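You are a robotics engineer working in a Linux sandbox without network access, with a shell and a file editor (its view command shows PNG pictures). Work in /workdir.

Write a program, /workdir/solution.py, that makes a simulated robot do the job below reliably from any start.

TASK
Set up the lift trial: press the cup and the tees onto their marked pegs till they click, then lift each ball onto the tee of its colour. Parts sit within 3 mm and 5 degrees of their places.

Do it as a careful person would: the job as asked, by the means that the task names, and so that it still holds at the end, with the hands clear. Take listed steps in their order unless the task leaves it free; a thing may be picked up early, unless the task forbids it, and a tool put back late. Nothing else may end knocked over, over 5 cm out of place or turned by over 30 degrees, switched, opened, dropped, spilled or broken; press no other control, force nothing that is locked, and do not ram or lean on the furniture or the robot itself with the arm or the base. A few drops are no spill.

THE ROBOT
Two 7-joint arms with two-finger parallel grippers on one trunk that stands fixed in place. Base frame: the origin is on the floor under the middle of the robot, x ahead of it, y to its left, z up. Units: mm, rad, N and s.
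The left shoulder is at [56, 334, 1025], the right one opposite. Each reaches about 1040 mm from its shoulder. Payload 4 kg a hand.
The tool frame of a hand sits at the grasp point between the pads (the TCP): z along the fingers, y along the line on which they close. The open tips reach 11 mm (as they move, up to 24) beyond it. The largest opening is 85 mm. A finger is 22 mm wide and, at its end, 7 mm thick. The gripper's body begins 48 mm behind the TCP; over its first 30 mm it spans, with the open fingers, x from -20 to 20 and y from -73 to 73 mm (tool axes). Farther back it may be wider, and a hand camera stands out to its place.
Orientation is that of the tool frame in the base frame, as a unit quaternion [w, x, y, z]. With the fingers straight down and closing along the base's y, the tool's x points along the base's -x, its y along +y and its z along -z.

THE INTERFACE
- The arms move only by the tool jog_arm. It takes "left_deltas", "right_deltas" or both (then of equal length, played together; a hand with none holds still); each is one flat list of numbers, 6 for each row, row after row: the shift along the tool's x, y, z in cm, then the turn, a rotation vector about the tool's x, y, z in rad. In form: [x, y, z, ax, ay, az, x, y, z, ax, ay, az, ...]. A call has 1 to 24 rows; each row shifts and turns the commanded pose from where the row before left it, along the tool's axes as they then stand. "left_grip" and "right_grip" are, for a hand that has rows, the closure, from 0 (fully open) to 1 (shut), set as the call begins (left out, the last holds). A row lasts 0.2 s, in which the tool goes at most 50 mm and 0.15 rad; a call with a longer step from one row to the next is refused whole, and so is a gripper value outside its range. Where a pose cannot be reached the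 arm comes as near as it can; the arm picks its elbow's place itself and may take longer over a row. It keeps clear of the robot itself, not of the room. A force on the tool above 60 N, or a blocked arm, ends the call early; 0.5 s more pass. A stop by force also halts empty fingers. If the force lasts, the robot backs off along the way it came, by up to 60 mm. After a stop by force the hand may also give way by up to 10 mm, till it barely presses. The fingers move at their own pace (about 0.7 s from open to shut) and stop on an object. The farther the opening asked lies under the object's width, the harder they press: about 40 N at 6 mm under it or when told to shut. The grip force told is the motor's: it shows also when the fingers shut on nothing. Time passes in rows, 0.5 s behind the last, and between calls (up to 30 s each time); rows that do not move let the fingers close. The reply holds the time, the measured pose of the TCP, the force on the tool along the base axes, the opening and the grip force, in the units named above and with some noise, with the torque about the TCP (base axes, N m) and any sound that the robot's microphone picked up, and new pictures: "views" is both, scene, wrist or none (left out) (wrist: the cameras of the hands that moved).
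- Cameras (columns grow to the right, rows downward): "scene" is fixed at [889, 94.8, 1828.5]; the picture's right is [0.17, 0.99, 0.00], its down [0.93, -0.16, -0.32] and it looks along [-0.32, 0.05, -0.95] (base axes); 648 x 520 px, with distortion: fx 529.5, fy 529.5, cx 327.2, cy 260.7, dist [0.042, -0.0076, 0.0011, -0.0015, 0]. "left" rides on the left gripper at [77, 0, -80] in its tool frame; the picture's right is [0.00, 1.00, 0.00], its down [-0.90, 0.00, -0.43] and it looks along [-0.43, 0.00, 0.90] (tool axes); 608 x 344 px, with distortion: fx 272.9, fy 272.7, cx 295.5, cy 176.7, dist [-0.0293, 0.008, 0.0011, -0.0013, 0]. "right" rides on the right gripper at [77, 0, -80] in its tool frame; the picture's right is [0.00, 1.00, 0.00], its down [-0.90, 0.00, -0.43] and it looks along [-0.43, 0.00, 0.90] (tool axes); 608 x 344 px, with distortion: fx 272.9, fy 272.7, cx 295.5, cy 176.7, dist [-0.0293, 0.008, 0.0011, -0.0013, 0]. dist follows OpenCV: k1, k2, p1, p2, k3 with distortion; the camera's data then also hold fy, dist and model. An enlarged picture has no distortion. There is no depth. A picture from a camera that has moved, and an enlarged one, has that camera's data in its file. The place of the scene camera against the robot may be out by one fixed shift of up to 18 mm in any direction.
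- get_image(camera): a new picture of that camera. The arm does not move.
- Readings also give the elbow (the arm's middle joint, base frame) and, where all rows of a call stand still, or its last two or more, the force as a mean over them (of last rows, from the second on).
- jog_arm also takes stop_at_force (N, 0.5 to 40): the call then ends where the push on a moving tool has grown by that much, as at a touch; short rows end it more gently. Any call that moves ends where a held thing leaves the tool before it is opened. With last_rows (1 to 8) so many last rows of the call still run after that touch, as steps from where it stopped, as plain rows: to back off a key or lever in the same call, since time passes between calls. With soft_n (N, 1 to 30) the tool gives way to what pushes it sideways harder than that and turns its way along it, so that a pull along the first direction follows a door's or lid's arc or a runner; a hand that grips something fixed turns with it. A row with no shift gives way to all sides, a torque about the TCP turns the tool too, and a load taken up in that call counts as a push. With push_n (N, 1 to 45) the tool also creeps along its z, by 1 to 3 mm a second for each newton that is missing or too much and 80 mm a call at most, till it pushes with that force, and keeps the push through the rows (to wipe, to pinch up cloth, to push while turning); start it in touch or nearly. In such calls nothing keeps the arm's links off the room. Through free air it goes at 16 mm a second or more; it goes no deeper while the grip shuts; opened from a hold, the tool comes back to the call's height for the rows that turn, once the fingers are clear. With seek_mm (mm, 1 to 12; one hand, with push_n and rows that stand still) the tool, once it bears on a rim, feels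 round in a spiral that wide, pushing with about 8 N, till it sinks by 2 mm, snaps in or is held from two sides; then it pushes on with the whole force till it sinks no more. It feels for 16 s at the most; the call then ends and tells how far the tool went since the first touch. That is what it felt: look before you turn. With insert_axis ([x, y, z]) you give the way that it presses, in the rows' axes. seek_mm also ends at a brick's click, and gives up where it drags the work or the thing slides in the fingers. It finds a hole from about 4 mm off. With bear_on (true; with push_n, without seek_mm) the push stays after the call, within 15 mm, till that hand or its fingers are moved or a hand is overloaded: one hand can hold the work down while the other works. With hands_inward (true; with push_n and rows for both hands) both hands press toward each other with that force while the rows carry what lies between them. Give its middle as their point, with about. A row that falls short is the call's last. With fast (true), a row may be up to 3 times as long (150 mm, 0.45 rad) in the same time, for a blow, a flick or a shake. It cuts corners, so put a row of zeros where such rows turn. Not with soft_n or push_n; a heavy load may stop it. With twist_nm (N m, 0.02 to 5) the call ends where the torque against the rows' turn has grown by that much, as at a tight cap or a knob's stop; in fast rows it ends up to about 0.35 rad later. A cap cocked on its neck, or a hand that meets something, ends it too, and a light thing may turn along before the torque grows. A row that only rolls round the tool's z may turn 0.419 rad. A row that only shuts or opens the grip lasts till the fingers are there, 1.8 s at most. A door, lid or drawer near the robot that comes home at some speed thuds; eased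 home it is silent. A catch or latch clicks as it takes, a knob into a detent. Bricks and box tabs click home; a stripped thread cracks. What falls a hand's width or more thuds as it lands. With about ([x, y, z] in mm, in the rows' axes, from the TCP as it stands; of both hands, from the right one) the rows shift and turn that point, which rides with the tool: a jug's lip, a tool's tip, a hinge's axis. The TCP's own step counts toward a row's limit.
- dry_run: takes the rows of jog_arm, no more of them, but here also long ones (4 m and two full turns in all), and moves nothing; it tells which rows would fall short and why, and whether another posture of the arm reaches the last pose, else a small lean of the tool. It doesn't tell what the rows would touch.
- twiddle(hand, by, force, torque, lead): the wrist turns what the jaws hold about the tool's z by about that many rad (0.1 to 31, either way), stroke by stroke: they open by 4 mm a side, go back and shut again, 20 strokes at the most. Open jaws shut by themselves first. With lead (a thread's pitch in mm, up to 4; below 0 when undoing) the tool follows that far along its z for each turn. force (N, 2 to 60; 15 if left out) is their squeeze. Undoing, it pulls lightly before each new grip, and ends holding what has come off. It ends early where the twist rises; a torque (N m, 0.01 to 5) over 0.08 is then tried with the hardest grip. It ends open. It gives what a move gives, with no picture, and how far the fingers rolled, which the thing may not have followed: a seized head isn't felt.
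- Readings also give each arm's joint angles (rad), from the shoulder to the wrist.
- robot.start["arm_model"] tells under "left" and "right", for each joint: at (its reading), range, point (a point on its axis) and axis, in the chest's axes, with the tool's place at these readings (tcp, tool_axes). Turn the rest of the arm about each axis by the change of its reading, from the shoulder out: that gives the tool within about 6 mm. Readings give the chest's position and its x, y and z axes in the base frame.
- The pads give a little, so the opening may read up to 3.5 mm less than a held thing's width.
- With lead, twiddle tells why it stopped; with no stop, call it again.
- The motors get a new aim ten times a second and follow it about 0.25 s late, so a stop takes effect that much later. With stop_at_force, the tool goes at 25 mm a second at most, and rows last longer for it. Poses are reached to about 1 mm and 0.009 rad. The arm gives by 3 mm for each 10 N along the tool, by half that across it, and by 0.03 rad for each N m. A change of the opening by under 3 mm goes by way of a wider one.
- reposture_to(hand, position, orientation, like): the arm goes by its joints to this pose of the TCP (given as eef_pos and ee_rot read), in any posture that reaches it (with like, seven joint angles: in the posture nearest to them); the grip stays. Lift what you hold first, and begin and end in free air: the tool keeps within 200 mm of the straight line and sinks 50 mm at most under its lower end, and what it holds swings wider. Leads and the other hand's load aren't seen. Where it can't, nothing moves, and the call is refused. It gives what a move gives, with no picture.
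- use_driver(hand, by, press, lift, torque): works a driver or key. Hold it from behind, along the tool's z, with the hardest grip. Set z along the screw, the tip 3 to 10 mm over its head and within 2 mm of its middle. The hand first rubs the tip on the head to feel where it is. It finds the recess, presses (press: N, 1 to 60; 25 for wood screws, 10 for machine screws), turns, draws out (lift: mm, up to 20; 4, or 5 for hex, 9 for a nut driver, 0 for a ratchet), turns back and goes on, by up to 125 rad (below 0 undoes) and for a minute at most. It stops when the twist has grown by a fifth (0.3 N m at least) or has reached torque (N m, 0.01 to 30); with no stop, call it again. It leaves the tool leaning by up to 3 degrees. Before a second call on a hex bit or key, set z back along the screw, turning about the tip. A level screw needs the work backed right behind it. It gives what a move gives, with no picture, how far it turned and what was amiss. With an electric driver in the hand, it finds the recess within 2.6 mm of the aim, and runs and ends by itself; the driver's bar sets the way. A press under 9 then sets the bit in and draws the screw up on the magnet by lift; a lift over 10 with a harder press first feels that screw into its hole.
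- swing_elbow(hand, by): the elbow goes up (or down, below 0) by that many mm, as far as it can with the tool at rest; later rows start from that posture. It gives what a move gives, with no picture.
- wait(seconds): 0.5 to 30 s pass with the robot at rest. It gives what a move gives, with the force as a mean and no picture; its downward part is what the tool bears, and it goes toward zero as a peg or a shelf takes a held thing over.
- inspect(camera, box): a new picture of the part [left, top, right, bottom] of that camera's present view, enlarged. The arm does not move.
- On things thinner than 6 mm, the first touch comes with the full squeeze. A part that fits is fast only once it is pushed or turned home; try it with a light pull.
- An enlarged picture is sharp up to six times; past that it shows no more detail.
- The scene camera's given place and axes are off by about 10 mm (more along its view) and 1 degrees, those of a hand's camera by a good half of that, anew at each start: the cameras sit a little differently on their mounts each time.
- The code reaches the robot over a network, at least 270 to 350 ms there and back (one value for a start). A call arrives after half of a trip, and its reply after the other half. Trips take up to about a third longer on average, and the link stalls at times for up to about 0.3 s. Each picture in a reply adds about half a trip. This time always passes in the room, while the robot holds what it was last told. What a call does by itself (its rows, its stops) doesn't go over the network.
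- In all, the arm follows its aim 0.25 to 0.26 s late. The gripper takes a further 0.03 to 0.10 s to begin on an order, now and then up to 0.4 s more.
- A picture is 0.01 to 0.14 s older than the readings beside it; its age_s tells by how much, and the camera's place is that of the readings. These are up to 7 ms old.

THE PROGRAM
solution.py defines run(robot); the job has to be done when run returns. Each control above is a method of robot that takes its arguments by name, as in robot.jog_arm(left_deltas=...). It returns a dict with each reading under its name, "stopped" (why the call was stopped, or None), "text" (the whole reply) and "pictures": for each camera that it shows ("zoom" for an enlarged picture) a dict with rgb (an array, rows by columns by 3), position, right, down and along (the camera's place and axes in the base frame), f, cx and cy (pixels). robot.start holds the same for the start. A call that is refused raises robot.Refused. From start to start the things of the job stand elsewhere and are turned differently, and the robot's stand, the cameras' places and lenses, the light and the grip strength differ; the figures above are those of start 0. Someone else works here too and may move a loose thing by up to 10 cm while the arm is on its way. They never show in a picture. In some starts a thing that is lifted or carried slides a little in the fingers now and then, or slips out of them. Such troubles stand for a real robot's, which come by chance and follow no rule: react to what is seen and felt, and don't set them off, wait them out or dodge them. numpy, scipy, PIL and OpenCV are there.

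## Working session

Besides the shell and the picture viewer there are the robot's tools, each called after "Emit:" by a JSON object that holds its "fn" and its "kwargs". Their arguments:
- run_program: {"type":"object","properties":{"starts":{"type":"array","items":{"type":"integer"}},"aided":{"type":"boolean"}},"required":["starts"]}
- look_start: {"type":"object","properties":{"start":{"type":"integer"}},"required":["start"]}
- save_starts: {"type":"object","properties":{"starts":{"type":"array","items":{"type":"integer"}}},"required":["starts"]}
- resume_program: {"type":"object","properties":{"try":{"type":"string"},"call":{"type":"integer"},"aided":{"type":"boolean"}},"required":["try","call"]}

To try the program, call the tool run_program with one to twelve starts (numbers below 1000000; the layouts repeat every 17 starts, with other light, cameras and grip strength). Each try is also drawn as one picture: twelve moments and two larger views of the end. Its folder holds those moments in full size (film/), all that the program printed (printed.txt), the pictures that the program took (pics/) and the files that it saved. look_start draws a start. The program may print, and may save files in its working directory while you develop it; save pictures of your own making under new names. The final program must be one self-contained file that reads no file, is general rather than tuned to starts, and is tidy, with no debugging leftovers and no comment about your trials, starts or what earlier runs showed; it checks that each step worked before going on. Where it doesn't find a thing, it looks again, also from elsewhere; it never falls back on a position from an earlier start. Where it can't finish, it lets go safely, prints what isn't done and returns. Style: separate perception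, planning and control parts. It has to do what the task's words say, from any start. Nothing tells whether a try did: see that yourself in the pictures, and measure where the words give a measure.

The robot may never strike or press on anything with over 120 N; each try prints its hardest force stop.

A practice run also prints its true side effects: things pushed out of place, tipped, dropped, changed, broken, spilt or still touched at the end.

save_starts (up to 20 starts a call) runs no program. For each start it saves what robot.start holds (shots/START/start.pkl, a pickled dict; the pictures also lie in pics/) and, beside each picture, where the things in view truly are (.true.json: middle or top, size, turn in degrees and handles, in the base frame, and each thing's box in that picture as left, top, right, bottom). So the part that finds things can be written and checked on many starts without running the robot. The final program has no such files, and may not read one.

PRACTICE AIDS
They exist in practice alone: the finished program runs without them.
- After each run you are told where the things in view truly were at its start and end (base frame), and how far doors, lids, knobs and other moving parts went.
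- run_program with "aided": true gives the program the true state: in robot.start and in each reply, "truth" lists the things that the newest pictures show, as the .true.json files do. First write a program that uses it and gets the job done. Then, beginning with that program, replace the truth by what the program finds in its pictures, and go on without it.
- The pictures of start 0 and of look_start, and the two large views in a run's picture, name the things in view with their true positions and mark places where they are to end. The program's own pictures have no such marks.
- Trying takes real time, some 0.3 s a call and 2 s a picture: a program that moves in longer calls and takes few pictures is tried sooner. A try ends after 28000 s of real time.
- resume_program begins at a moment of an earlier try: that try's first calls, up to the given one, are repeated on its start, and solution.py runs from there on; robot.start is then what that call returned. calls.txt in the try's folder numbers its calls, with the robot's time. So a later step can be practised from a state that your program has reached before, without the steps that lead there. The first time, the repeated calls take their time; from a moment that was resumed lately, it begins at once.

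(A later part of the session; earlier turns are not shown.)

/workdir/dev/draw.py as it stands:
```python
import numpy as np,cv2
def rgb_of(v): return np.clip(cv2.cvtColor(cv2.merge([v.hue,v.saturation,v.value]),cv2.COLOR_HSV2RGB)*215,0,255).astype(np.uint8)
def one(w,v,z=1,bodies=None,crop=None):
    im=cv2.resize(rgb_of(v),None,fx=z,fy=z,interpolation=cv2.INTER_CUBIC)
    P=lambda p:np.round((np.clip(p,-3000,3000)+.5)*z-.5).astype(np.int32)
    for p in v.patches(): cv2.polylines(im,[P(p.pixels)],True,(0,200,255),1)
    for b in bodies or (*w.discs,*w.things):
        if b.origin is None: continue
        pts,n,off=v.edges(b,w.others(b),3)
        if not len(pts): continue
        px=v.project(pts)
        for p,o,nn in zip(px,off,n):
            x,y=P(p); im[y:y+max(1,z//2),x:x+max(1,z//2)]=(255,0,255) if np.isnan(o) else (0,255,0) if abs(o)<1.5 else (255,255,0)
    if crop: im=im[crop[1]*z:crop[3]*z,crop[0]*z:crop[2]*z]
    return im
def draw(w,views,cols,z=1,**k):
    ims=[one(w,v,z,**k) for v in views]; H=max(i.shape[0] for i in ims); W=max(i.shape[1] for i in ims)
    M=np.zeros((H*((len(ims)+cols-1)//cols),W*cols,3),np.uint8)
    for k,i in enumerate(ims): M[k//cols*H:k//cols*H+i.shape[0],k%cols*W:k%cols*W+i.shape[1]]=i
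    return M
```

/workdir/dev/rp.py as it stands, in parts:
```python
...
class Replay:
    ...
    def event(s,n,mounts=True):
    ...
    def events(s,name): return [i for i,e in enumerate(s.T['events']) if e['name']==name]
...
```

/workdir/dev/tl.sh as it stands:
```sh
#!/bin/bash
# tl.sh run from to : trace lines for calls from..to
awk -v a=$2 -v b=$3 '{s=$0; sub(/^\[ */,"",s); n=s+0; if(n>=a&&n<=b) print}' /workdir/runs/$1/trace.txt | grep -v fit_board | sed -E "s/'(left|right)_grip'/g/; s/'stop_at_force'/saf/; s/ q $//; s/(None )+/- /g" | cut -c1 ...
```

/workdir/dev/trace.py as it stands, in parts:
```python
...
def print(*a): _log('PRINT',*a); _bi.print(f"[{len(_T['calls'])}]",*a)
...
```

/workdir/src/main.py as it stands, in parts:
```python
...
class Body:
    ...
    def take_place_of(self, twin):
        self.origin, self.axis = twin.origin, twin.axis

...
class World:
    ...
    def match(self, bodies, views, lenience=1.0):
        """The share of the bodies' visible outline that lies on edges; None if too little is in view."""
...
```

Emit:
{"fn": "run_program", "kwargs": {"starts": [136,137,138,139,140,141,142,143], "aided": true}}

```text
start 136: the program ran to its end; ended at 2258 s after 1172 calls; force stops 0; side effects: trial ball green on the floor; picture: runs/017_start136/film.png
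truly, at the start (base frame, mm): trial board middle [743.0, 6.0, 741.0], turned -90.0 degrees; practice ball middle [766.0, 347.0, 764.0], turned -177.0 degrees; practice ball middle [709.0, 313.0, 764.0], turned -177.0 degrees; practice ball middle [762.0, 407.0, 764.0], turned -177.0 degrees; practice ball middle [706.0, 373.0, 764.0], turned -177.0 degrees; practice ball middle [769.0, 287.0, 764.0], turned -177.0 degrees; red tee middle [655.0, 5.0, 748.0], turned -80.0 degrees; yellow tee middle [646.0, 111.0, 760.0], turned -110.0 degrees; green tee middle [591.0, 6.0, 773.0], turned -73.0 degrees; blue tee middle [764.0, -241.0, 785.0], turned -106.0 degrees; purple tee middle [696.0, -318.0, 798.0], turned -60.0 degrees; catch cup middle [602.0, -186.0, 763.0], turned -98.0 degrees
truly, at the end (base frame, mm): trial board middle [735.0, 6.0, 741.0], turned -88.0 degrees; practice ball middle [732.0, 156.0, 793.0], turned -162.0 degrees; practice ball middle [735.0, 98.0, 818.0], turned -145.0 degrees; practice ball middle [-709.0, 1097.0, 20.0], turned -126.0 degrees; practice ball middle [740.0, -18.0, 868.0], turned 132.0 degrees; practice ball middle [742.0, -76.0, 893.0], turned 146.0 degrees; yellow tee middle [735.0, 98.0, 771.0], turned -107.0 degrees; green tee middle [737.0, 40.0, 784.0], turned -62.0 degrees; blue tee middle [740.0, -18.0, 796.0], turned 80.0 degrees; purple tee middle [742.0, -76.0, 809.0], turned -39.0 degrees; catch cup middle [745.0, -144.0, 774.0], turned 18.0 degrees; ball rest middle [736.0, 344.0, 738.0], turned -87.0 degrees
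truly, parts that move: space bar slides from 0 (shut) to 1 (open) mm: -0 at the start, -0 to -0 on the way, -0 at the end; laptop power button slides from 0 (shut) to 1 (open) mm: -0 at the start, -0 to -0 on the way, -0 at the end

[116] Setback: the cup is not seen where it was.
[134] Setback: the cup is not seen where it was.
[160] Setback: the red tee slipped out of the fingers.
[161] Setback: the right hand was stopped: stopped in row 1 (right hand): the held thing left the tool; the commanded pose is now the measured one.
[192] The red tee did not click.
[203] The red tee did not click.
[214] The red tee did not click.
[218] Setback: the red tee does not go onto its peg.
[245] Setback: the fingers did not close on the red tee as they should.
[266] The red tee did not click.
[278] The red tee did not click.
[289] The red tee did not click.
[293] Setback: the red tee does not go onto its peg.
[331] The red tee did not click.
[342] The red tee did not click.
[343] Setback: the left hand fell short.
[378] The red tee did not click.
[386] The red tee did not click.
[392] Setback: the left hand was stopped: stopped in row 1 (left hand): the force on the tool changed by as much as was asked; the commanded pose now lies on the row's line, as far along as the tool got.
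[443] Setback: the green tee slipped out of the fingers.
[490] Setback: the blue tee slipped out of the fingers.
[571] Setback: the cup does not sit in the fingers as it should.
[596] Setback: the cup is not seen where it was.
[651] The red tee did not click.
[658] The red tee did not click.
[659] Setback: the left hand was stopped: stopped in row 1 (left hand): the force on the tool changed by as much as was asked; the commanded pose now lies on the row's line, as far along as the tool got.
[694] The red tee did not click.
[705] The red tee did not click.
[716] The red tee did not click.
[720] Setback: the red tee does not go onto its peg.
[754] The red tee did not click.
[765] The red tee did not click.
[776] The red tee did not click.
[780] Setback: the red tee does not go onto its peg.
[815] The red tee did not click.
[824] The red tee did not click.
[835] The red tee did not click.
[839] Setback: the red tee does not go onto its peg.
[872] The red tee did not click.
[880] The red tee did not click.
[882] Setback: the red tee slipped out of the fingers.
[883] Setback: the left hand was stopped: stopped in row 1 (left hand): the held thing left the tool; the commanded pose is now the measured one.
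[970] Setback: the green ball slipped out of the fingers.
[1041] The green ball is left for later: it is nowhere to be seen.
[1163] The green ball is left for later: it is nowhere to be seen.
[1172] Not in place: green ball.

start 137: the program ran to its end; ended at 516 s after 290 calls; force stops 0; side effects: none; picture: runs/017_start137/film.png
truly, at the start (base frame, mm): trial board middle [737.0, -14.0, 741.0], turned -92.0 degrees; practice ball middle [682.0, 303.0, 764.0], turned -168.0 degrees; practice ball middle [632.0, 261.0, 764.0], turned -168.0 degrees; practice ball middle [670.0, 362.0, 764.0], turned -168.0 degrees; practice ball middle [619.0, 320.0, 764.0], turned -168.0 degrees; practice ball middle [695.0, 244.0, 764.0], turned -168.0 degrees; red tee middle [652.0, -38.0, 748.0], turned -96.0 degrees; yellow tee middle [641.0, 99.0, 760.0], turned -77.0 degrees; green tee middle [645.0, -141.0, 773.0], turned -88.0 degrees; blue tee middle [757.0, -262.0, 785.0], turned -87.0 degrees; purple tee middle [695.0, -254.0, 798.0], turned -93.0 degrees; catch cup middle [598.0, -216.0, 763.0], turned -100.0 degrees; ball rest middle [654.0, 297.0, 738.0], turned -78.0 degrees
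truly, at the end (base frame, mm): trial board middle [737.0, -14.0, 741.0], turned -92.0 degrees; practice ball middle [682.0, 303.0, 764.0], turned -168.0 degrees; practice ball middle [632.0, 261.0, 764.0], turned -168.0 degrees; practice ball middle [670.0, 362.0, 764.0], turned -168.0 degrees; practice ball middle [619.0, 320.0, 764.0], turned -168.0 degrees; practice ball middle [695.0, 244.0, 764.0], turned -168.0 degrees; red tee middle [745.0, 136.0, 759.0], turned -78.0 degrees; yellow tee middle [743.0, 78.0, 771.0], turned -82.0 degrees; green tee middle [675.0, -71.0, 745.0], turned 17.0 degrees; blue tee middle [740.0, -38.0, 796.0], turned -14.0 degrees; purple tee middle [738.0, -96.0, 809.0], turned -84.0 degrees; catch cup middle [736.0, -164.0, 774.0], turned -139.0 degrees; ball rest middle [654.0, 297.0, 738.0], turned -78.0 degrees
truly, parts that move: space bar slides from 0 (shut) to 1 (open) mm: -0 at the start, -0 to -0 on the way, -0 at the end; laptop power button slides from 0 (shut) to 1 (open) mm: -0 at the start, -0 to -0 on the way, -0 at the end
[110] Setback: the green tee slipped out of the fingers.
[131] The green tee is left for later: there is no way to take it.
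[143] Setback: the blue tee slipped out of the fingers.
[212] Setback: the purple tee slipped out of the fingers.
[264] The green tee is left for later: there is no way to take it.
[281] The green tee is left for later: there is no way to take it.
[290] Not in place: red ball, yellow ball, green ball, blue ball, purple ball, green tee.

start 138: the program ran to its end; ended at 1173 s after 630 calls; force stops 0; side effects: none; picture: runs/017_start138/film.png
truly, at the start (base frame, mm): trial board middle [733.0, 8.0, 741.0], turned -91.0 degrees; practice ball middle [653.0, 317.0, 764.0], turned 179.0 degrees; practice ball middle [594.0, 288.0, 764.0], turned 179.0 degrees; practice ball middle [654.0, 377.0, 764.0], turned 179.0 degrees; practice ball middle [595.0, 348.0, 764.0], turned 179.0 degrees; practice ball middle [651.0, 257.0, 764.0], turned 179.0 degrees; red tee middle [637.0, -55.0, 748.0], turned -108.0 degrees; yellow tee middle [578.0, 65.0, 760.0], turned -73.0 degrees; green tee middle [570.0, -17.0, 773.0], turned -76.0 degrees; blue tee middle [758.0, -248.0, 785.0], turned -122.0 degrees; purple tee middle [739.0, -355.0, 798.0], turned -106.0 degrees; catch cup middle [590.0, -206.0, 763.0], turned -72.0 degrees; ball rest middle [624.0, 318.0, 738.0], turned -91.0 degrees
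truly, at the end (base frame, mm): trial board middle [730.0, 8.0, 741.0], turned -90.0 degrees; practice ball middle [734.0, 158.0, 793.0], turned -166.0 degrees; practice ball middle [734.0, 100.0, 818.0], turned -160.0 degrees; practice ball middle [734.0, 42.0, 843.0], turned 131.0 degrees; practice ball middle [734.0, -16.0, 868.0], turned 127.0 degrees; practice ball middle [734.0, -74.0, 893.0], turned 144.0 degrees; red tee middle [734.0, 158.0, 759.0], turned 19.0 degrees; yellow tee middle [734.0, 100.0, 771.0], turned -149.0 degrees; green tee middle [734.0, 42.0, 784.0], turned -66.0 degrees; blue tee middle [734.0, -16.0, 796.0], turned -104.0 degrees; purple tee middle [734.0, -74.0, 809.0], turned -78.0 degrees; catch cup middle [734.0, -142.0, 774.0], turned -67.0 degrees; ball rest middle [623.0, 317.0, 738.0], turned -92.0 degrees
truly, parts that move: space bar slides from 0 (shut) to 1 (open) mm: -0 at the start, -0 to -0 on the way, -0 at the end
[70] Setback: the red tee slipped out of the fingers.
[95] Setback: the red tee slipped out of the fingers.
[124] The red tee did not click.
[136] The red tee did not click.
[143] The red tee did not click.
[147] Setback: the red tee does not go onto its peg.
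[183] The red tee did not click.
[194] The red tee did not click.
[206] The red tee did not click.
[210] Setback: the red tee does not go onto its peg.
[250] The red tee did not click.
[257] The red tee did not click.
[263] Setback: the left hand was stopped: stopped in row 1 (left hand): the force on the tool changed by as much as was asked; the commanded pose now lies on the row's line, as far along as the tool got.
[265] Setback: the red tee slipped out of the fingers.
[316] Setback: the yellow tee slipped out of the fingers.
[438] Setback: the purple tee slipped out of the fingers.
[507] Setback: something is in the way of the red ball.
[630] The lift trial is set up.

start 139: the program ran to its end; ended at 1035 s after 578 calls; force stops 0; side effects: trial ball red on the floor; picture: runs/017_start139/film.png
truly, at the start (base frame, mm): trial board middle [747.0, 4.0, 741.0], turned -89.0 degrees; practice ball middle [679.0, 347.0, 764.0], turned -156.0 degrees; practice ball middle [638.0, 296.0, 764.0], turned -156.0 degrees; practice ball middle [654.0, 402.0, 764.0], turned -156.0 degrees; practice ball middle [613.0, 351.0, 764.0], turned -156.0 degrees; practice ball middle [703.0, 293.0, 764.0], turned -156.0 degrees; red tee middle [651.0, 23.0, 748.0], turned -70.0 degrees; yellow tee middle [593.0, 58.0, 760.0], turned -109.0 degrees; green tee middle [662.0, -56.0, 773.0], turned -105.0 degrees; blue tee middle [659.0, -142.0, 785.0], turned -84.0 degrees; purple tee middle [703.0, -292.0, 798.0], turned -107.0 degrees; catch cup middle [622.0, -266.0, 763.0], turned -69.0 degrees; ball rest middle [652.0, 335.0, 738.0], turned -66.0 degrees; table tennis ball middle [885.0, 420.0, 754.0], turned 179.0 degrees; table tennis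 ball middle [870.0, 485.0, 754.0], turned -15.0 degrees; usb stick middle [886.0, 275.0, 734.0], turned -110.0 degrees
truly, at the end (base frame, mm): trial board middle [747.0, 4.0, 741.0], turned -89.0 degrees; practice ball middle [749.0, 96.0, 818.0], turned -141.0 degrees; practice ball middle [750.0, 38.0, 843.0], turned 135.0 degrees; practice ball middle [751.0, -20.0, 868.0], turned 158.0 degrees; practice ball middle [752.0, -78.0, 893.0], turned 166.0 degrees; red tee middle [748.0, 154.0, 759.0], turned -57.0 degrees; yellow tee middle [749.0, 96.0, 771.0], turned -99.0 degrees; green tee middle [750.0, 38.0, 784.0], turned -112.0 degrees; blue tee middle [751.0, -20.0, 796.0], turned -106.0 degrees; purple tee middle [752.0, -78.0, 809.0], turned -91.0 degrees; catch cup middle [753.0, -146.0, 774.0], turned -151.0 degrees; ball rest middle [652.0, 335.0, 738.0], turned -66.0 degrees
truly, parts that move: space bar slides from 0 (shut) to 1 (open) mm: -0 at the start, -0 to -0 on the way, -0 at the end; laptop power button slides from 0 (shut) to 1 (open) mm: -0 at the start, -0 to -0 on the way, -0 at the end
[47] Setback: the cup slipped out of the fingers.
[121] The cup is left for later: it is nowhere to be seen.
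[197] Setback: the blue tee slipped out of the fingers.
[265] Setback: the cup has moved.
[334] Setback: the red ball slipped out of the fingers.
[405] The red ball is left for later: it is nowhere to be seen.
[569] The red ball is left for later: it is nowhere to be seen.
[578] Not in place: red ball.

start 140: the program ran to its end; ended at 842 s after 532 calls; force stops 0; side effects: trial ball green on the floor; picture: runs/017_start140/film.png
truly, at the start (base frame, mm): trial board middle [728.0, 1.0, 741.0], turned -91.0 degrees; practice ball middle [751.0, 363.0, 764.0], turned -162.0 degrees; practice ball middle [706.0, 316.0, 764.0], turned -162.0 degrees; practice ball middle [733.0, 420.0, 764.0], turned -162.0 degrees; practice ball middle [687.0, 373.0, 764.0], turned -162.0 degrees; practice ball middle [770.0, 306.0, 764.0], turned -162.0 degrees; red tee middle [645.0, -19.0, 748.0], turned -87.0 degrees; yellow tee middle [636.0, 70.0, 760.0], turned -90.0 degrees; green tee middle [581.0, 1.0, 773.0], turned -114.0 degrees; blue tee middle [626.0, -136.0, 785.0], turned -78.0 degrees; purple tee middle [691.0, -309.0, 798.0], turned -78.0 degrees; catch cup middle [601.0, -210.0, 763.0], turned -78.0 degrees; ball rest middle [724.0, 354.0, 738.0], turned -72.0 degrees
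truly, at the end (base frame, mm): trial board middle [728.0, 1.0, 741.0], turned -91.0 degrees; practice ball middle [735.0, 151.0, 793.0], turned -160.0 degrees; practice ball middle [734.0, 93.0, 818.0], turned 168.0 degrees; practice ball middle [-159.0, -570.0, 20.0], turned 160.0 degrees; practice ball middle [731.0, -23.0, 868.0], turned 147.0 degrees; practice ball middle [730.0, -81.0, 893.0], turned 159.0 degrees; red tee middle [735.0, 151.0, 759.0], turned -161.0 degrees; yellow tee middle [734.0, 93.0, 771.0], turned -93.0 degrees; green tee middle [733.0, 35.0, 784.0], turned -118.0 degrees; blue tee middle [731.0, -23.0, 796.0], turned -78.0 degrees; purple tee middle [730.0, -81.0, 809.0], turned -60.0 degrees; catch cup middle [728.0, -149.0, 774.0], turned -66.0 degrees; ball rest middle [724.0, 354.0, 738.0], turned -72.0 degrees
truly, parts that move: space bar slides from 0 (shut) to 1 (open) mm: -0 at the start, -0 to -0 on the way, -0 at the end; laptop power button slides from 0 (shut) to 1 (open) mm: -0 at the start, -0 to -0 on the way, -0 at the end
[130] Setback: the blue tee slipped out of the fingers.
[212] Setback: the yellow ball slipped out of the fingers.
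[258] Setback: the green ball slipped out of the fingers.
[329] The green ball is left for later: it is nowhere to be seen.
[448] The green ball is left for later: it is nowhere to be seen.
[523] The green ball is left for later: it is nowhere to be seen.
[532] Not in place: green ball.

start 141: the program ran to its end; ended at 706 s after 356 calls; force stops 0; side effects: trial cup on the floor; picture: runs/017_start141/film.png
truly, at the start (base frame, mm): trial board middle [740.0, 15.0, 741.0], turned -91.0 degrees; practice ball middle [754.0, 362.0, 764.0], turned -155.0 degrees; practice ball middle [714.0, 311.0, 764.0], turned -155.0 degrees; practice ball middle [729.0, 417.0, 764.0], turned -155.0 degrees; practice ball middle [689.0, 365.0, 764.0], turned -155.0 degrees; practice ball middle [779.0, 308.0, 764.0], turned -155.0 degrees; red tee middle [616.0, -13.0, 748.0], turned -82.0 degrees; yellow tee middle [660.0, 62.0, 760.0], turned -73.0 degrees; green tee middle [653.0, -145.0, 773.0], turned -115.0 degrees; blue tee middle [713.0, -266.0, 785.0], turned -106.0 degrees; purple tee middle [704.0, -343.0, 798.0], turned -104.0 degrees; catch cup middle [644.0, -245.0, 763.0], turned -104.0 degrees; ball rest middle [728.0, 350.0, 738.0], turned -65.0 degrees; usb stick middle [886.0, 275.0, 734.0], turned -110.0 degrees; table tennis ball middle [885.0, 420.0, 754.0], turned 179.0 degrees; table tennis ball middle [870.0, 485.0, 754.0], turned -15.0 degrees
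truly, at the end (base frame, mm): trial board middle [740.0, 15.0, 741.0], turned -91.0 degrees; practice ball middle [754.0, 362.0, 764.0], turned -155.0 degrees; practice ball middle [714.0, 311.0, 764.0], turned -155.0 degrees; practice ball middle [729.0, 417.0, 764.0], turned -155.0 degrees; practice ball middle [689.0, 365.0, 764.0], turned -155.0 degrees; practice ball middle [779.0, 308.0, 764.0], turned -155.0 degrees; red tee middle [747.0, 165.0, 759.0], turned -63.0 degrees; yellow tee middle [746.0, 107.0, 771.0], turned -66.0 degrees; green tee middle [745.0, 49.0, 784.0], turned -99.0 degrees; blue tee middle [744.0, -9.0, 796.0], turned -57.0 degrees; purple tee middle [742.0, -67.0, 809.0], turned -82.0 degrees; catch cup middle [367.0, -858.0, 33.0], turned -11.0 degrees; ball rest middle [728.0, 350.0, 738.0], turned -65.0 degrees
truly, parts that move: space bar slides from 0 (shut) to 1 (open) mm: -0 at the start, -0 to -0 on the way, -0 at the end; laptop power button slides from 0 (shut) to 1 (open) mm: -0 at the start, -0 to -0 on the way, -0 at the end
[51] Setback: the cup slipped out of the fingers.
[122] The cup is left for later: it is nowhere to be seen.
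[175] Setback: the green tee slipped out of the fingers.
[268] The cup is left for later: there is no way to take it.
[347] The cup is left for later: it is nowhere to be seen.
[356] Not in place: red ball, yellow ball, green ball, blue ball, purple ball, cup.

start 142: the program ran to its end; ended at 625 s after 333 calls; force stops 0; side effects: none; picture: runs/017_start142/film.png
truly, at the start (base frame, mm): trial board middle [745.0, 0.0, 741.0], turned -90.0 degrees; practice ball middle [744.0, 318.0, 764.0], turned -158.0 degrees; practice ball middle [701.0, 269.0, 764.0], turned -158.0 degrees; practice ball middle [721.0, 374.0, 764.0], turned -158.0 degrees; practice ball middle [679.0, 325.0, 764.0], turned -158.0 degrees; practice ball middle [766.0, 263.0, 764.0], turned -158.0 degrees; red tee middle [624.0, 65.0, 748.0], turned -125.0 degrees; yellow tee middle [661.0, 135.0, 760.0], turned -56.0 degrees; green tee middle [642.0, -129.0, 773.0], turned -86.0 degrees; blue tee middle [732.0, -230.0, 785.0], turned -88.0 degrees; purple tee middle [712.0, -314.0, 798.0], turned -83.0 degrees; catch cup middle [635.0, -217.0, 763.0], turned -95.0 degrees; ball rest middle [717.0, 308.0, 738.0], turned -68.0 degrees; table tennis ball middle [885.0, 420.0, 754.0], turned 179.0 degrees; usb stick middle [886.0, 275.0, 734.0], turned -110.0 degrees; table tennis ball middle [870.0, 485.0, 754.0], turned -15.0 degrees
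truly, at the end (base frame, mm): trial board middle [745.0, 0.0, 741.0], turned -90.0 degrees; practice ball middle [749.0, 150.0, 793.0], turned -161.0 degrees; practice ball middle [749.0, 92.0, 818.0], turned -152.0 degrees; practice ball middle [749.0, 34.0, 843.0], turned 135.0 degrees; practice ball middle [749.0, -24.0, 868.0], turned 154.0 degrees; practice ball middle [749.0, -82.0, 893.0], turned 166.0 degrees; red tee middle [749.0, 150.0, 759.0], turned -126.0 degrees; yellow tee middle [749.0, 92.0, 771.0], turned -63.0 degrees; green tee middle [749.0, 34.0, 784.0], turned -67.0 degrees; blue tee middle [749.0, -24.0, 796.0], turned -53.0 degrees; purple tee middle [749.0, -82.0, 809.0], turned -62.0 degrees; catch cup middle [749.0, -150.0, 774.0], turned -142.0 degrees; ball rest middle [716.0, 307.0, 738.0], turned -68.0 degrees
truly, parts that move: space bar slides from 0 (shut) to 1 (open) mm: -0 at the start, -0 to -0 on the way, -0 at the end
[106] Setback: drop did not work.
[173] Setback: the purple tee slipped out of the fingers.
[333] The lift trial is set up.

start 143: the program ran to its end; ended at 700 s after 406 calls; force stops 0; side effects: none; picture: runs/017_start143/film.png
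truly, at the start (base frame, mm): trial board middle [736.0, -13.0, 741.0], turned -94.0 degrees; practice ball middle [689.0, 309.0, 764.0], turned -176.0 degrees; practice ball middle [633.0, 274.0, 764.0], turned -176.0 degrees; practice ball middle [684.0, 368.0, 764.0], turned -176.0 degrees; practice ball middle [629.0, 334.0, 764.0], turned -176.0 degrees; practice ball middle [694.0, 249.0, 764.0], turned -176.0 degrees; red tee middle [645.0, -46.0, 748.0], turned -89.0 degrees; yellow tee middle [594.0, 25.0, 760.0], turned -96.0 degrees; green tee middle [627.0, -97.0, 773.0], turned -89.0 degrees; blue tee middle [672.0, -235.0, 785.0], turned -82.0 degrees; purple tee middle [659.0, -322.0, 798.0], turned -84.0 degrees; catch cup middle [598.0, -188.0, 763.0], turned -118.0 degrees; ball rest middle [660.0, 306.0, 738.0], turned -86.0 degrees
truly, at the end (base frame, mm): trial board middle [736.0, -13.0, 741.0], turned -94.0 degrees; practice ball middle [750.0, 137.0, 793.0], turned 153.0 degrees; practice ball middle [746.0, 79.0, 818.0], turned -140.0 degrees; practice ball middle [742.0, 21.0, 843.0], turned 65.0 degrees; practice ball middle [738.0, -37.0, 868.0], turned 115.0 degrees; practice ball middle [734.0, -95.0, 893.0], turned 160.0 degrees; red tee middle [750.0, 137.0, 759.0], turned -46.0 degrees; yellow tee middle [746.0, 79.0, 771.0], turned -86.0 degrees; green tee middle [742.0, 21.0, 784.0], turned -76.0 degrees; blue tee middle [738.0, -37.0, 796.0], turned -48.0 degrees; purple tee middle [734.0, -95.0, 809.0], turned -66.0 degrees; catch cup middle [730.0, -162.0, 774.0], turned -107.0 degrees; ball rest middle [661.0, 307.0, 738.0], turned -85.0 degrees
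truly, parts that move: space bar slides from 0 (shut) to 1 (open) mm: -0 at the start, -0 to -0 on the way, -0 at the end
[71] Setback: the red tee slipped out of the fingers.
[95] Setback: the red tee slipped out of the fingers.
[196] Setback: the purple tee slipped out of the fingers.
[238] Setback: the red ball slipped out of the fingers.
[259] The red ball is left for later: there is no way to take it.
[313] Setback: the blue ball slipped out of the fingers.
[406] The lift trial is set up.
```

```bash
cd /workdir; grep -H "DROP" runs/017*/trace.txt | cut -c10-90; dev/tl.sh 017_start136 44 192 200 | grep  "refine\|PRINT\|tilt\|====\|cup:\|tee:" | cut -c1-190
```

```text
start136/trace.txt:[ 48 t=123.7] DROP cup [727.0, -150.0, 769.0]
start136/trace.txt:[441 t=919.1] DROP green tee [702.0, 53.0, 769.0]
start136/trace.txt:[488 t=995.1] DROP blue tee [698.0, -41.0, 770.0]
start136/trace.txt:[968 t=1972.6] DROP green ball [678.0, 114.0, 847.0]
start137/trace.txt:[108 t=218.7] DROP green tee [670.0, -18.0, 770.0]
start137/trace.txt:[141 t=272.5] DROP blue tee [743.0, -207.0, 831.0]
start137/trace.txt:[210 t=387.0] DROP purple tee [675.0, -236.0, 771.0]
start138/trace.txt:[ 68 t=154.8] DROP red tee [648.0, 0.0, 786.0]
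start138/trace.txt:[314 t=651.4] DROP yellow tee [579.0, 67.0, 770.0]
start138/trace.txt:[436 t=864.5] DROP purple tee [723.0, -324.0, 769.0]
start139/trace.txt:[ 45 t=125.1] DROP cup [677.0, -93.0, 861.0]
start139/trace.txt:[195 t=415.1] DROP blue tee [627.0, -361.0, 877.0]
start139/trace.txt:[332 t=670.1] DROP red ball [672.0, 237.0, 797.0]
start140/trace.txt:[128 t=253.2] DROP blue tee [728.0, -25.0, 770.0]
start140/trace.txt:[210 t=384.6] DROP yellow ball [692.0, 143.0, 826.0]
start140/trace.txt:[256 t=456.2] DROP green ball [711.0, 291.0, 801.0]
start141/trace.txt:[ 49 t=123.1] DROP cup [670.0, -156.0, 827.0]
start141/trace.txt:[173 t=352.4] DROP green tee [668.0, 61.0, 770.0]
start142/trace.txt:[104 t=226.0] DROP green tee [750.0, 33.0, 756.0]
start142/trace.txt:[171 t=338.6] DROP purple tee [678.0, -180.0, 770.0]
start143/trace.txt:[ 69 t=160.8] DROP red tee [699.0, 104.0, 769.0]
start143/trace.txt:[194 t=361.0] DROP purple tee [653.0, -207.0, 764.0]
start143/trace.txt:[236 t=427.3] DROP red ball [686.0, 277.0, 798.0]
start143/trace.txt:[311 t=547.5] DROP blue ball [667.0, 80.0, 861.0]
[ 47 t=120.3] ev11 refine_held True 0.1s cup:[0.7, -0.5, -0.1] axis [-0.0, -0.01, 1.0] true tilt 1 match 1.00 moved [-0.2, 0.1, 0.5] axis [-0.0, -0.007, 1.0]
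[ 50 t=126.6] PRINT Setback: the cup slipped out of the fingers.
[ 52 t=130.2] ===== cup
[ 63 t=144.5] ev15 update - 5.9s cup:[-4.1, 2.3, 2.7] axis [0.94, -0.19, -0.27] true tilt 59 | board 0.96 | 0.92 0.87 0.87 0.94 0.91 0.73 0.93 0.95 0.93 0.96 0.98
[ 67 t=155.6] ev17 refine False 0.0s cup:[-4.1, 2.3, 2.7] axis [0.94, -0.19, -0.27] true tilt 59 match 0.40 moved [0.0, 0.0, 0.0]
[ 67 t=155.6] PRINT Setback: the cup is not seen where it was.
[ 69 t=160.6] ===== cup
[ 80 t=175.7] ev19 update - 7.1s cup:[-4.4, 2.6, 2.7] axis [0.95, -0.2, -0.24] true tilt 59 | board 0.96 | 0.93 0.83 0.87 0.94 0.92 0.73 0.91 0.95 0.92 0.96 0.97
[ 84 t=188.2] ev21 refine True 0.0s cup:[-10.4, 2.6, 7.6] axis [0.82, -0.17, -0.54] true tilt 59 match 0.66 moved [-1.7, -0.8, 14.9]
[ 84 t=188.2] PRINT Setback: the cup has moved.
[ 86 t=193.4] ===== cup
[ 91 t=197.6] ev23 refine True 0.1s cup:[-10.0, 2.4, 7.8] axis [0.81, -0.17, -0.56] true tilt 59 match 0.59 moved [0.7, -0.3, 0.7]
[ 94 t=203.2] ev25 refine True 0.1s cup:[-11.3, 2.4, 7.8] axis [0.81, -0.17, -0.56] true tilt 59 match 0.64 moved [-1.3, -0.1, 0.0]
[100 t=218.6] ===== cup
[111 t=242.7] ev27 update - 5.6s cup:[0.2, -0.6, 1.4] axis [0.0, -1.0, -0.01] true tilt 90 | board 0.97 | 0.93 0.87 0.87 0.94 0.92 0.90 0.92 0.94 0.91 0.96 0.98
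[116 t=257.6] ev29 refine False 0.1s cup:[0.2, -0.6, 1.4] axis [0.0, -1.0, -0.01] true tilt 90 match 0.62 moved [0.0, 0.0, 0.0]
[116 t=257.6] PRINT Setback: the cup is not seen where it was.
[118 t=262.7] ===== cup
[129 t=279.2] ev31 update - 7.6s cup:[0.2, -0.7, 1.3] axis [0.01, -1.0, -0.0] true tilt 90 | board 0.97 | 0.93 0.85 0.87 0.94 0.91 0.91 0.94 0.94 0.91 0.96 0.99
[134 t=297.2] ev33 refine False 0.0s cup:[0.2, -0.7, 1.3] axis [0.01, -1.0, -0.0] true tilt 90 match 0.68 moved [0.0, 0.0, 0.0]
[134 t=297.2] PRINT Setback: the cup is not seen where it was.
[136 t=303.1] ===== red tee
[147 t=319.8] ev35 update - 6.8s cup:[0.5, -0.6, 1.4] axis [0.01, -1.0, 0.01] true tilt 90 | board 0.97 | 0.93 0.85 0.87 0.94 0.92 0.90 0.93 0.94 0.89 0.96 0.96
[151 t=333.6] ev37 refine True 0.1s red tee:[1.3, 0.6, -0.3] match 0.99 moved [1.5, 0.6, 0.2]
[154 t=339.2] ev39 refine True 0.1s red tee:[1.4, 0.8, -0.3] match 0.98 moved [0.1, 0.1, 0.0]
[159 t=346.3] ev40 refine_held True 0.1s red tee:[0.9, -0.6, -1.8] match 0.97 moved [0.2, 1.4, 1.6] axis [-0.013, -0.008, 1.0]
[160 t=349.5] PRINT Setback: the red tee slipped out of the fingers.
[161 t=350.6] PRINT Setback: the right hand was stopped: stopped in row 1 (right hand): the held thing left the tool; the commanded pose is now the measured one.
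[162 t=352.9] ===== red tee
[173 t=368.2] ev44 update - 0.7s red tee:[0.1, -0.8, 0.9] axis [0.0, 0.0, 1.0] true tilt 180 | board 0.85 | 0.94 0.87 0.84 0.95 0.92 0.76 0.83 0.91 0.95 0.92 0.99
[179 t=382.4] ev46 refine True 0.1s red tee:[-0.4, -1.5, 0.9] axis [0.0, 0.0, 1.0] true tilt 180 match 0.74 moved [-0.6, -0.7, 0.0]
[183 t=389.6] ev48 refine True 0.0s red tee:[-0.7, -1.0, 1.2] axis [0.0, 0.0, 1.0] true tilt 180 match 0.65 moved [-0.3, 0.5, 0.3]
[188 t=395.1] ev49 refine_held True 0.1s red tee:[0.9, 0.3, 6.9] axis [0.0, 0.0, 1.0] true tilt 180 match 0.94 moved [4.5, 0.8, -5.1] axis [0.003, 0.005, 1.0]
[192 t=418.8] PRINT The red tee did not click.
```

```bash
cd /workdir && f() { dev/tl.sh $1 $2 $3 220 | grep  "refine\|PRINT\|tilt\|====\|cup:\|tee:\|ball:" | sed 's/| board.*//' | cut -c1-170; echo; }; f 017_start138 66 124; dev/tl.sh 017_start138 90 96 170 | grep jog;  f 017_start143 70 125;  dev/tl.sh 017_start143 90 96 170 | grep jog; f 017_start139 46 70; f 017_start139 240 300; f 017_start141 50 75; f 017_start141 235 290
```

```text
[ 70 t=157.6] PRINT Setback: the red tee slipped out of the fingers.
[ 72 t=161.2] ===== red tee
[ 83 t=175.5] ev19 update - 0.8s red tee:[-0.1, 0.6, -0.3] 
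[ 87 t=183.9] ev21 refine True 0.1s red tee:[-0.1, 1.1, -0.3] match 0.99 moved [-0.1, 0.5, 0.0]
[ 92 t=192.4] ev23 refine True 0.1s red tee:[0.0, 1.0, -0.3] match 0.98 moved [0.2, -0.0, 0.0]
[ 95 t=198.2] PRINT Setback: the red tee slipped out of the fingers.
[ 97 t=201.8] ===== red tee
[108 t=215.4] ev25 update - 2.2s red tee:[1.6, 0.5, 1.0] axis [0.0, 0.0, 1.0] true tilt 180 
[112 t=223.5] ev27 refine True 0.0s red tee:[-1.5, 0.0, 1.1] axis [0.0, 0.0, 1.0] true tilt 180 match 0.80 moved [-3.0, -0.4, 0.1]
[116 t=230.6] ev29 refine True 0.1s red tee:[-1.3, -0.7, 1.4] axis [0.0, 0.0, 1.0] true tilt 180 match 0.72 moved [0.2, -0.7, 0.4]
[121 t=235.9] ev30 refine_held True 0.1s red tee:[-0.4, -0.1, 7.2] axis [0.02, -0.01, 1.0] true tilt 180 match 0.93 moved [3.0, -0.3, -4.8] axis [0.019, -0.009, 1.0]
[124 t=258.5] PRINT The red tee did not click.

[ 90 t=191.1] jog left 2 {} [652.0, 18.5, 772.1] gap 41.0 F [0.1, 0.5, 0.7]
[ 91 t=192.4] jog left 2 {} [652.0, 18.5, 771.8] gap 41.0 F [-0.1, -0.6, 0.5]
[ 93 t=194.4] jog left 1 {g: 1.0} [652.1, 18.1, 771.5] gap 27.5 F [-0.5, -0.2, -0.2]
[ 95 t=198.2] jog left 13 {} [653.5, 145.2, 810.0] gap 0.3 F [0.0, 0.8, 0.4] q [-0.2, -0.2, 0.1, 0.5] stopped in row 12 (left hand): the held thing left the tool; the com
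[ 96 t=199.4] jog left 2 {} [654.3, 145.7, 857.4] gap 0.3 F [-0.5, 0.3, -0.8]
[ 71 t=163.7] PRINT Setback: the red tee slipped out of the fingers.
[ 73 t=167.4] ===== red tee
[ 84 t=182.9] ev22 update - 1.8s red tee:[0.4, 0.9, 1.7] axis [-0.99, -0.03, -0.12] true tilt 95 
[ 88 t=189.8] ev24 refine True 0.1s red tee:[-0.2, 0.9, 0.4] axis [-0.99, -0.03, -0.13] true tilt 95 match 0.87 moved [-0.7, -0.1, -1.0]
[ 91 t=195.8] ev26 refine True 0.1s red tee:[0.1, 0.6, 0.4] axis [-0.99, -0.03, -0.13] true tilt 95 match 0.92 moved [0.3, -0.3, 0.0]
[ 95 t=202.6] PRINT Setback: the red tee slipped out of the fingers.
[ 97 t=206.4] ===== red tee
[108 t=220.7] ev28 update - 0.7s red tee:[0.2, 0.6, -0.3] 
[112 t=226.9] ev30 refine True 0.0s red tee:[0.2, 0.4, -0.3] match 0.98 moved [0.0, -0.3, 0.0]
[116 t=233.8] ev32 refine True 0.0s red tee:[-0.0, 0.7, -0.3] match 0.93 moved [-0.2, 0.3, 0.0]
[121 t=238.9] ev33 refine_held True 0.1s red tee:[-0.1, 0.2, -0.3] axis [0.01, -0.01, 1.0] true tilt 1 match 0.98 moved [-0.2, -0.5, 0.4] axis [0.008, -0.009, 1.0]

[ 90 t=195.8] jog left 2 {saf: 8} [645.5, 79.4, 757.6] gap 41.3 F [0.5, 0.3, 0.0]
[ 92 t=197.8] jog left 2 {} [647.1, 78.8, 759.1] gap 41.3 F [-0.5, 0.6, -0.9]
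[ 93 t=199.3] jog left 1 {g: 1.0} [647.1, 78.8, 759.2] gap 27.5 F [0.6, -0.3, -0.5]
[ 95 t=202.6] jog left 12 {} [650.2, 82.8, 799.4] gap 0.0 F [0.4, -0.4, -0.8] q [0.2, -0.1, 0.9, -0.1] stopped in row 7 (left hand): the held thing left the tool; the com
[ 96 t=204.0] jog left 2 {} [650.1, 82.2, 849.6] gap 0.0 F [0.9, 0.7, 0.1]
[ 47 t=128.2] PRINT Setback: the cup slipped out of the fingers.
[ 48 t=130.5] ===== cup
[ 52 t=136.6] ev11 update - 2.1s green tee:[0.3, 0.4, 0.3] blue tee:[1.1, 0.3, 3.1] axis [0.26, -0.96, -0.02] true tilt 91 

[241 t=493.4] ev59 refine_held True 0.1s purple tee:[-0.0, -0.4, -0.0] axis [0.01, -0.01, 1.0] true tilt 1 match 0.92 moved [-0.6, -1.0, 0.3] axis [0.009, -0.006, 1.0]
[241 t=493.4] ev60 update - 3.1s cup:[2.3, 1.8, -3.9] axis [0.95, 0.26, 0.18] true tilt 52 
[260 t=526.2] ev62 update - 6.5s cup:[0.1, -0.4, -3.7] axis [-1.0, 0.06, 0.08] true tilt 57 
[260 t=526.2] ===== cup
[265 t=542.5] ev63 update - 2.8s cup:[4.4, 1.4, 9.7] axis [-0.98, 0.03, 0.18] true tilt 57 
[265 t=542.5] ev64 refine True 0.1s cup:[3.5, 3.6, 9.4] axis [-0.97, -0.06, 0.22] true tilt 57 match 0.82 moved [-1.2, 4.9, -1.7]
[265 t=542.5] PRINT Setback: the cup has moved.
[267 t=550.2] ===== cup
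[272 t=555.2] ev66 refine True 0.0s cup:[2.7, 3.3, 2.7] axis [-0.9, -0.04, 0.43] true tilt 57 match 0.96 moved [-3.1, -0.9, -13.7]
[276 t=562.4] ev68 refine True 0.1s cup:[7.1, 3.3, 2.9] axis [-0.9, -0.04, 0.43] true tilt 57 match 0.67 moved [4.4, -0.1, 0.2]
[284 t=582.9] ===== cup
[295 t=596.6] ev70 update - 1.3s cup:[0.1, -0.4, 0.8] 

[ 51 t=126.0] PRINT Setback: the cup slipped out of the fingers.
[ 53 t=129.6] ===== cup
[ 57 t=134.4] ev14 update - 2.0s green tee:[0.0, -0.7, -0.1] 

[236 t=467.9] ev59 refine True 0.0s purple tee:[0.2, 0.7, -0.1] match 0.99 moved [-0.6, 1.0, -0.3]
[239 t=475.9] ev61 refine True 0.0s purple tee:[-0.1, 0.8, -0.1] match 0.99 moved [-0.3, 0.1, 0.0]
[245 t=484.0] ev62 refine_held True 0.1s purple tee:[-0.9, 1.0, -0.7] match 1.00 moved [-0.2, 0.3, 0.8] axis [-0.003, 0.004, 1.0]
[260 t=510.3] ===== cup
[266 t=524.2] ev66 update - 3.2s cup:? 
[268 t=534.5] PRINT The cup is left for later: there is no way to take it.
[277 t=555.0] ===== cup
```

```bash
cd /workdir && cat > /tmp/a.py <<'E'
from rp import *
ims=[]
for run,ev in (('017_start139',12),('017_start141',15),('017_start136',15),('017_start137',None)):
    R=Replay(run)
    if ev is None: ev=[i for i in R.events('update') if R.T['events'][i]['call']>255][0]
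    w,args,kw=R.event(ev); print(run,ev,R.e['call'],R.e['truth'].get('cup'),R.e['truth'].get('green tee'))
    ims.append(np.hstack([one(w,v,1) for v in args[0][:2]]))
Image.fromarray(np.vstack(ims)).save('/workdir/v/a.png')
R=Replay('017_start141')
last=None
for v in R.T['views']:
    c=v['truth'].get('cup')
    if c!=last: print(v['call'],c); last=c
E
dev/py /tmp/a.py
```

```text
017_start139 12 59 {'name': 'catch cup', 'centre': [693.0, -59.0, 766.0], 'size': [56.0, 56.0, 66.0], 'yaw': -174.0, 'tilt': 48, 'foot_top_z': [718.0, 814.0]} {'name': 'green tee', 'centre': [652.0, -42.0, 773.0], 'size': [32.0, 32.0, 85.0], 'yaw': -121.0, 'tilt': 0, 'foot_top_z': [730.0, 815.0]}
017_start141 15 64 {'name': 'catch cup', 'centre': [367.0, -858.0, 33.0], 'size': [56.0, 56.0, 66.0], 'yaw': -11.0, 'tilt': 0, 'foot_top_z': [0.0, 66.0]} {'name': 'green tee', 'centre': [639.0, -140.0, 773.0], 'size': [32.0, 32.0, 85.0], 'yaw': -121.0, 'tilt': 0, 'foot_top_z': [730.0, 815.0]}
017_start136 15 63 {'name': 'catch cup', 'centre': [674.0, -138.0, 764.0], 'size': [56.0, 56.0, 66.0], 'yaw': -83.0, 'tilt': 59, 'foot_top_z': [714.0, 814.0]} {'name': 'green tee', 'centre': [591.0, 6.0, 773.0], 'size': [32.0, 32.0, 85.0], 'yaw': -73.0, 'tilt': 0, 'foot_top_z': [730.0, 815.0]}
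017_start137 67 256 {'name': 'catch cup', 'centre': [736.0, -164.0, 774.0], 'size': [56.0, 56.0, 66.0], 'yaw': -139.0, 'tilt': 0, 'foot_top_z': [741.0, 807.0]} {'name': 'green tee', 'centre': [675.0, -71.0, 745.0], 'size': [32.0, 32.0, 85.0], 'yaw': 17.0, 'tilt': 92, 'foot_top_z': [727.0, 764.0]}
5 {'name': 'catch cup', 'centre': [644.0, -245.0, 763.0], 'size': [56.0, 56.0, 66.0], 'yaw': -104.0, 'tilt': 0, 'foot_top_z': [730.0, 796.0]}
47 {'name': 'catch cup', 'centre': [652.0, -161.0, 861.0], 'size': [56.0, 56.0, 66.0], 'yaw': -96.0, 'tilt': 0, 'foot_top_z': [828.0, 894.0]}
57 {'name': 'catch cup', 'centre': [367.0, -858.0, 33.0], 'size': [56.0, 56.0, 66.0], 'yaw': -11.0, 'tilt': 0, 'foot_top_z': [0.0, 66.0]}
```

View /workdir/v/a.png

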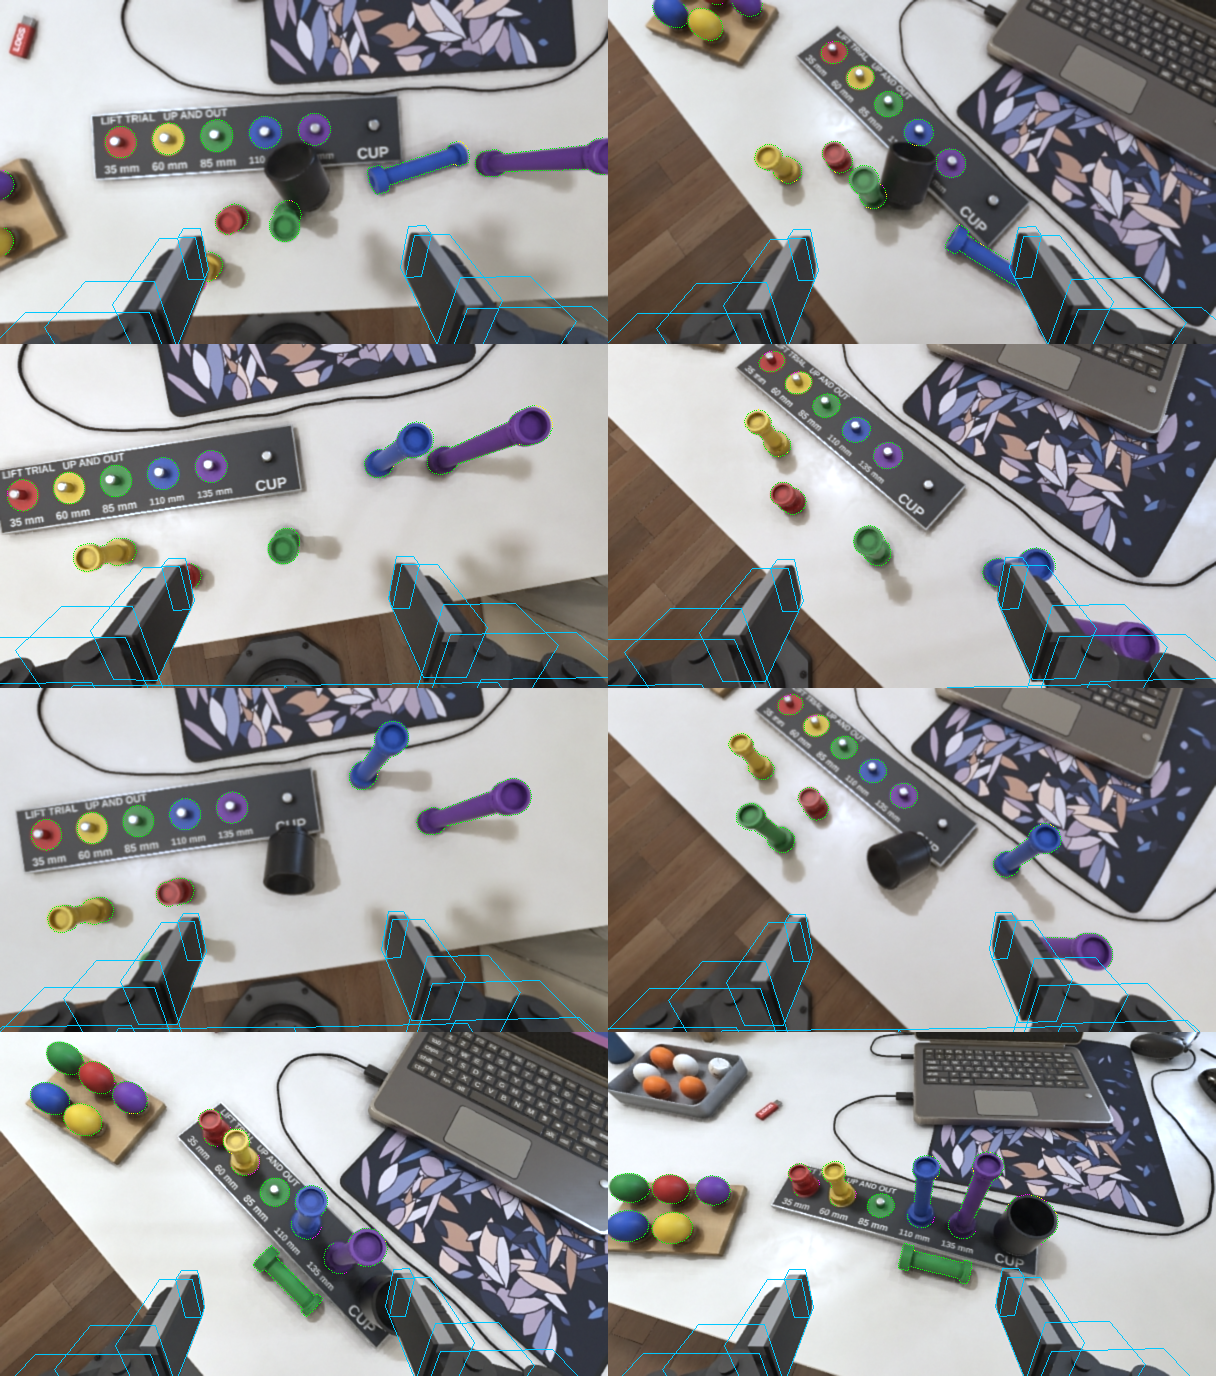

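```bash
cd /workdir && grep -n "cup:\[" runs/017_start141/trace.txt | tail -3 | cut -c1-250; grep -h "ball:\[\|cup:\[" runs/017_start1{36,39,40}/trace.txt runs/015_start12[01]/trace.txt | grep update | sed 's/| board.*//' | awk '{ if ($0 ~ /[0-9][0-9][0-9]\.[0-9][],]/) print }' | cut -c1-200 | head; cat > /tmp/a.py <<'E'
from rp import *
R=Replay('017_start141')
ev=[i for i in R.events('update') if R.T['events'][i]['state']['cup'][0] is not None and R.T['events'][i]['call']>130][0]
w,args,kw=R.event(ev); cup=copy.copy(w.parts[0]); print(ev,cup.middle,cup.axis)
pe=[i for i in R.events('update') if i<ev][-1]
w,args,kw=R.event(pe); w.parts[0].take_place_of(cup); print([w.match([cup],[v]) for v in args[0]])
Image.fromarray(draw(w,args[0],2,1)).save('/workdir/v/a.png')
E
dev/py /tmp/a.py
```

```text
36:[ 48 t=120.3] ev11 refine_held True 0.1s cup:[-0.9, 0.5, -0.5] match 0.99 moved [0.3, -0.6, 1.2] axis [-0.002, -0.002, 1.0]
128:[169 t=343.8] ev40 update None 0.9s cup:[438.0, 804.7, 735.5] axis [-0.08, -0.99, 0.11] true tilt 0 | board 0.98 | None None None None None 0.55 None None 0.96 0.97 0.98
152:[196 t=396.9] ev46 update None 0.3s cup:[440.8, 801.6, 736.5] axis [-0.01, -1.0, -0.0] true tilt 0 | board 0.97 | None None None None None 0.69 0.97 0.97 0.99 None None
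[ 63 t=144.5] ev15 update None 5.9s cup:[-4.1, 2.3, 2.7] axis [0.94, -0.19, -0.27] true tilt 59 
[ 80 t=175.7] ev19 update None 7.1s cup:[-4.4, 2.6, 2.7] axis [0.95, -0.2, -0.24] true tilt 59 
[111 t=242.7] ev27 update None 5.6s cup:[0.2, -0.6, 1.4] axis [0.0, -1.0, -0.01] true tilt 90 
[129 t=279.2] ev31 update None 7.6s cup:[0.2, -0.7, 1.3] axis [0.01, -1.0, -0.0] true tilt 90 
[147 t=319.8] ev35 update None 6.8s cup:[0.5, -0.6, 1.4] axis [0.01, -1.0, 0.01] true tilt 90 
[417 t=882.8] ev114 update None 0.2s cup:[-3.5, 4.0, 3.7] axis [-0.07, -0.99, 0.13] true tilt 90 
[464 t=953.0] ev130 update None 0.8s cup:[4.1, -1.8, 6.5] axis [0.05, 0.99, 0.14] true tilt 90 
[503 t=1016.7] ev140 update None 7.8s cup:[0.2, -1.7, 2.3] axis [0.01, -1.0, 0.06] true tilt 90 blue tee:[0.9, 0.6, 1.1] axis [-1.0, -0.02, -0.03] true tilt 91 
[589 t=1174.5] ev162 update None 5.3s cup:[0.3, -0.4, 0.7] axis [-0.93, -0.36, 0.02] true tilt 90 
[609 t=1217.4] ev166 update None 6.9s cup:[0.6, -0.3, 0.4] axis [-0.93, -0.36, 0.01] true tilt 90 
42 [805.02 -53.35 768.5 ] [-0.08 -0.99  0.11]
[np.float64(0.5535451289194692)]
```

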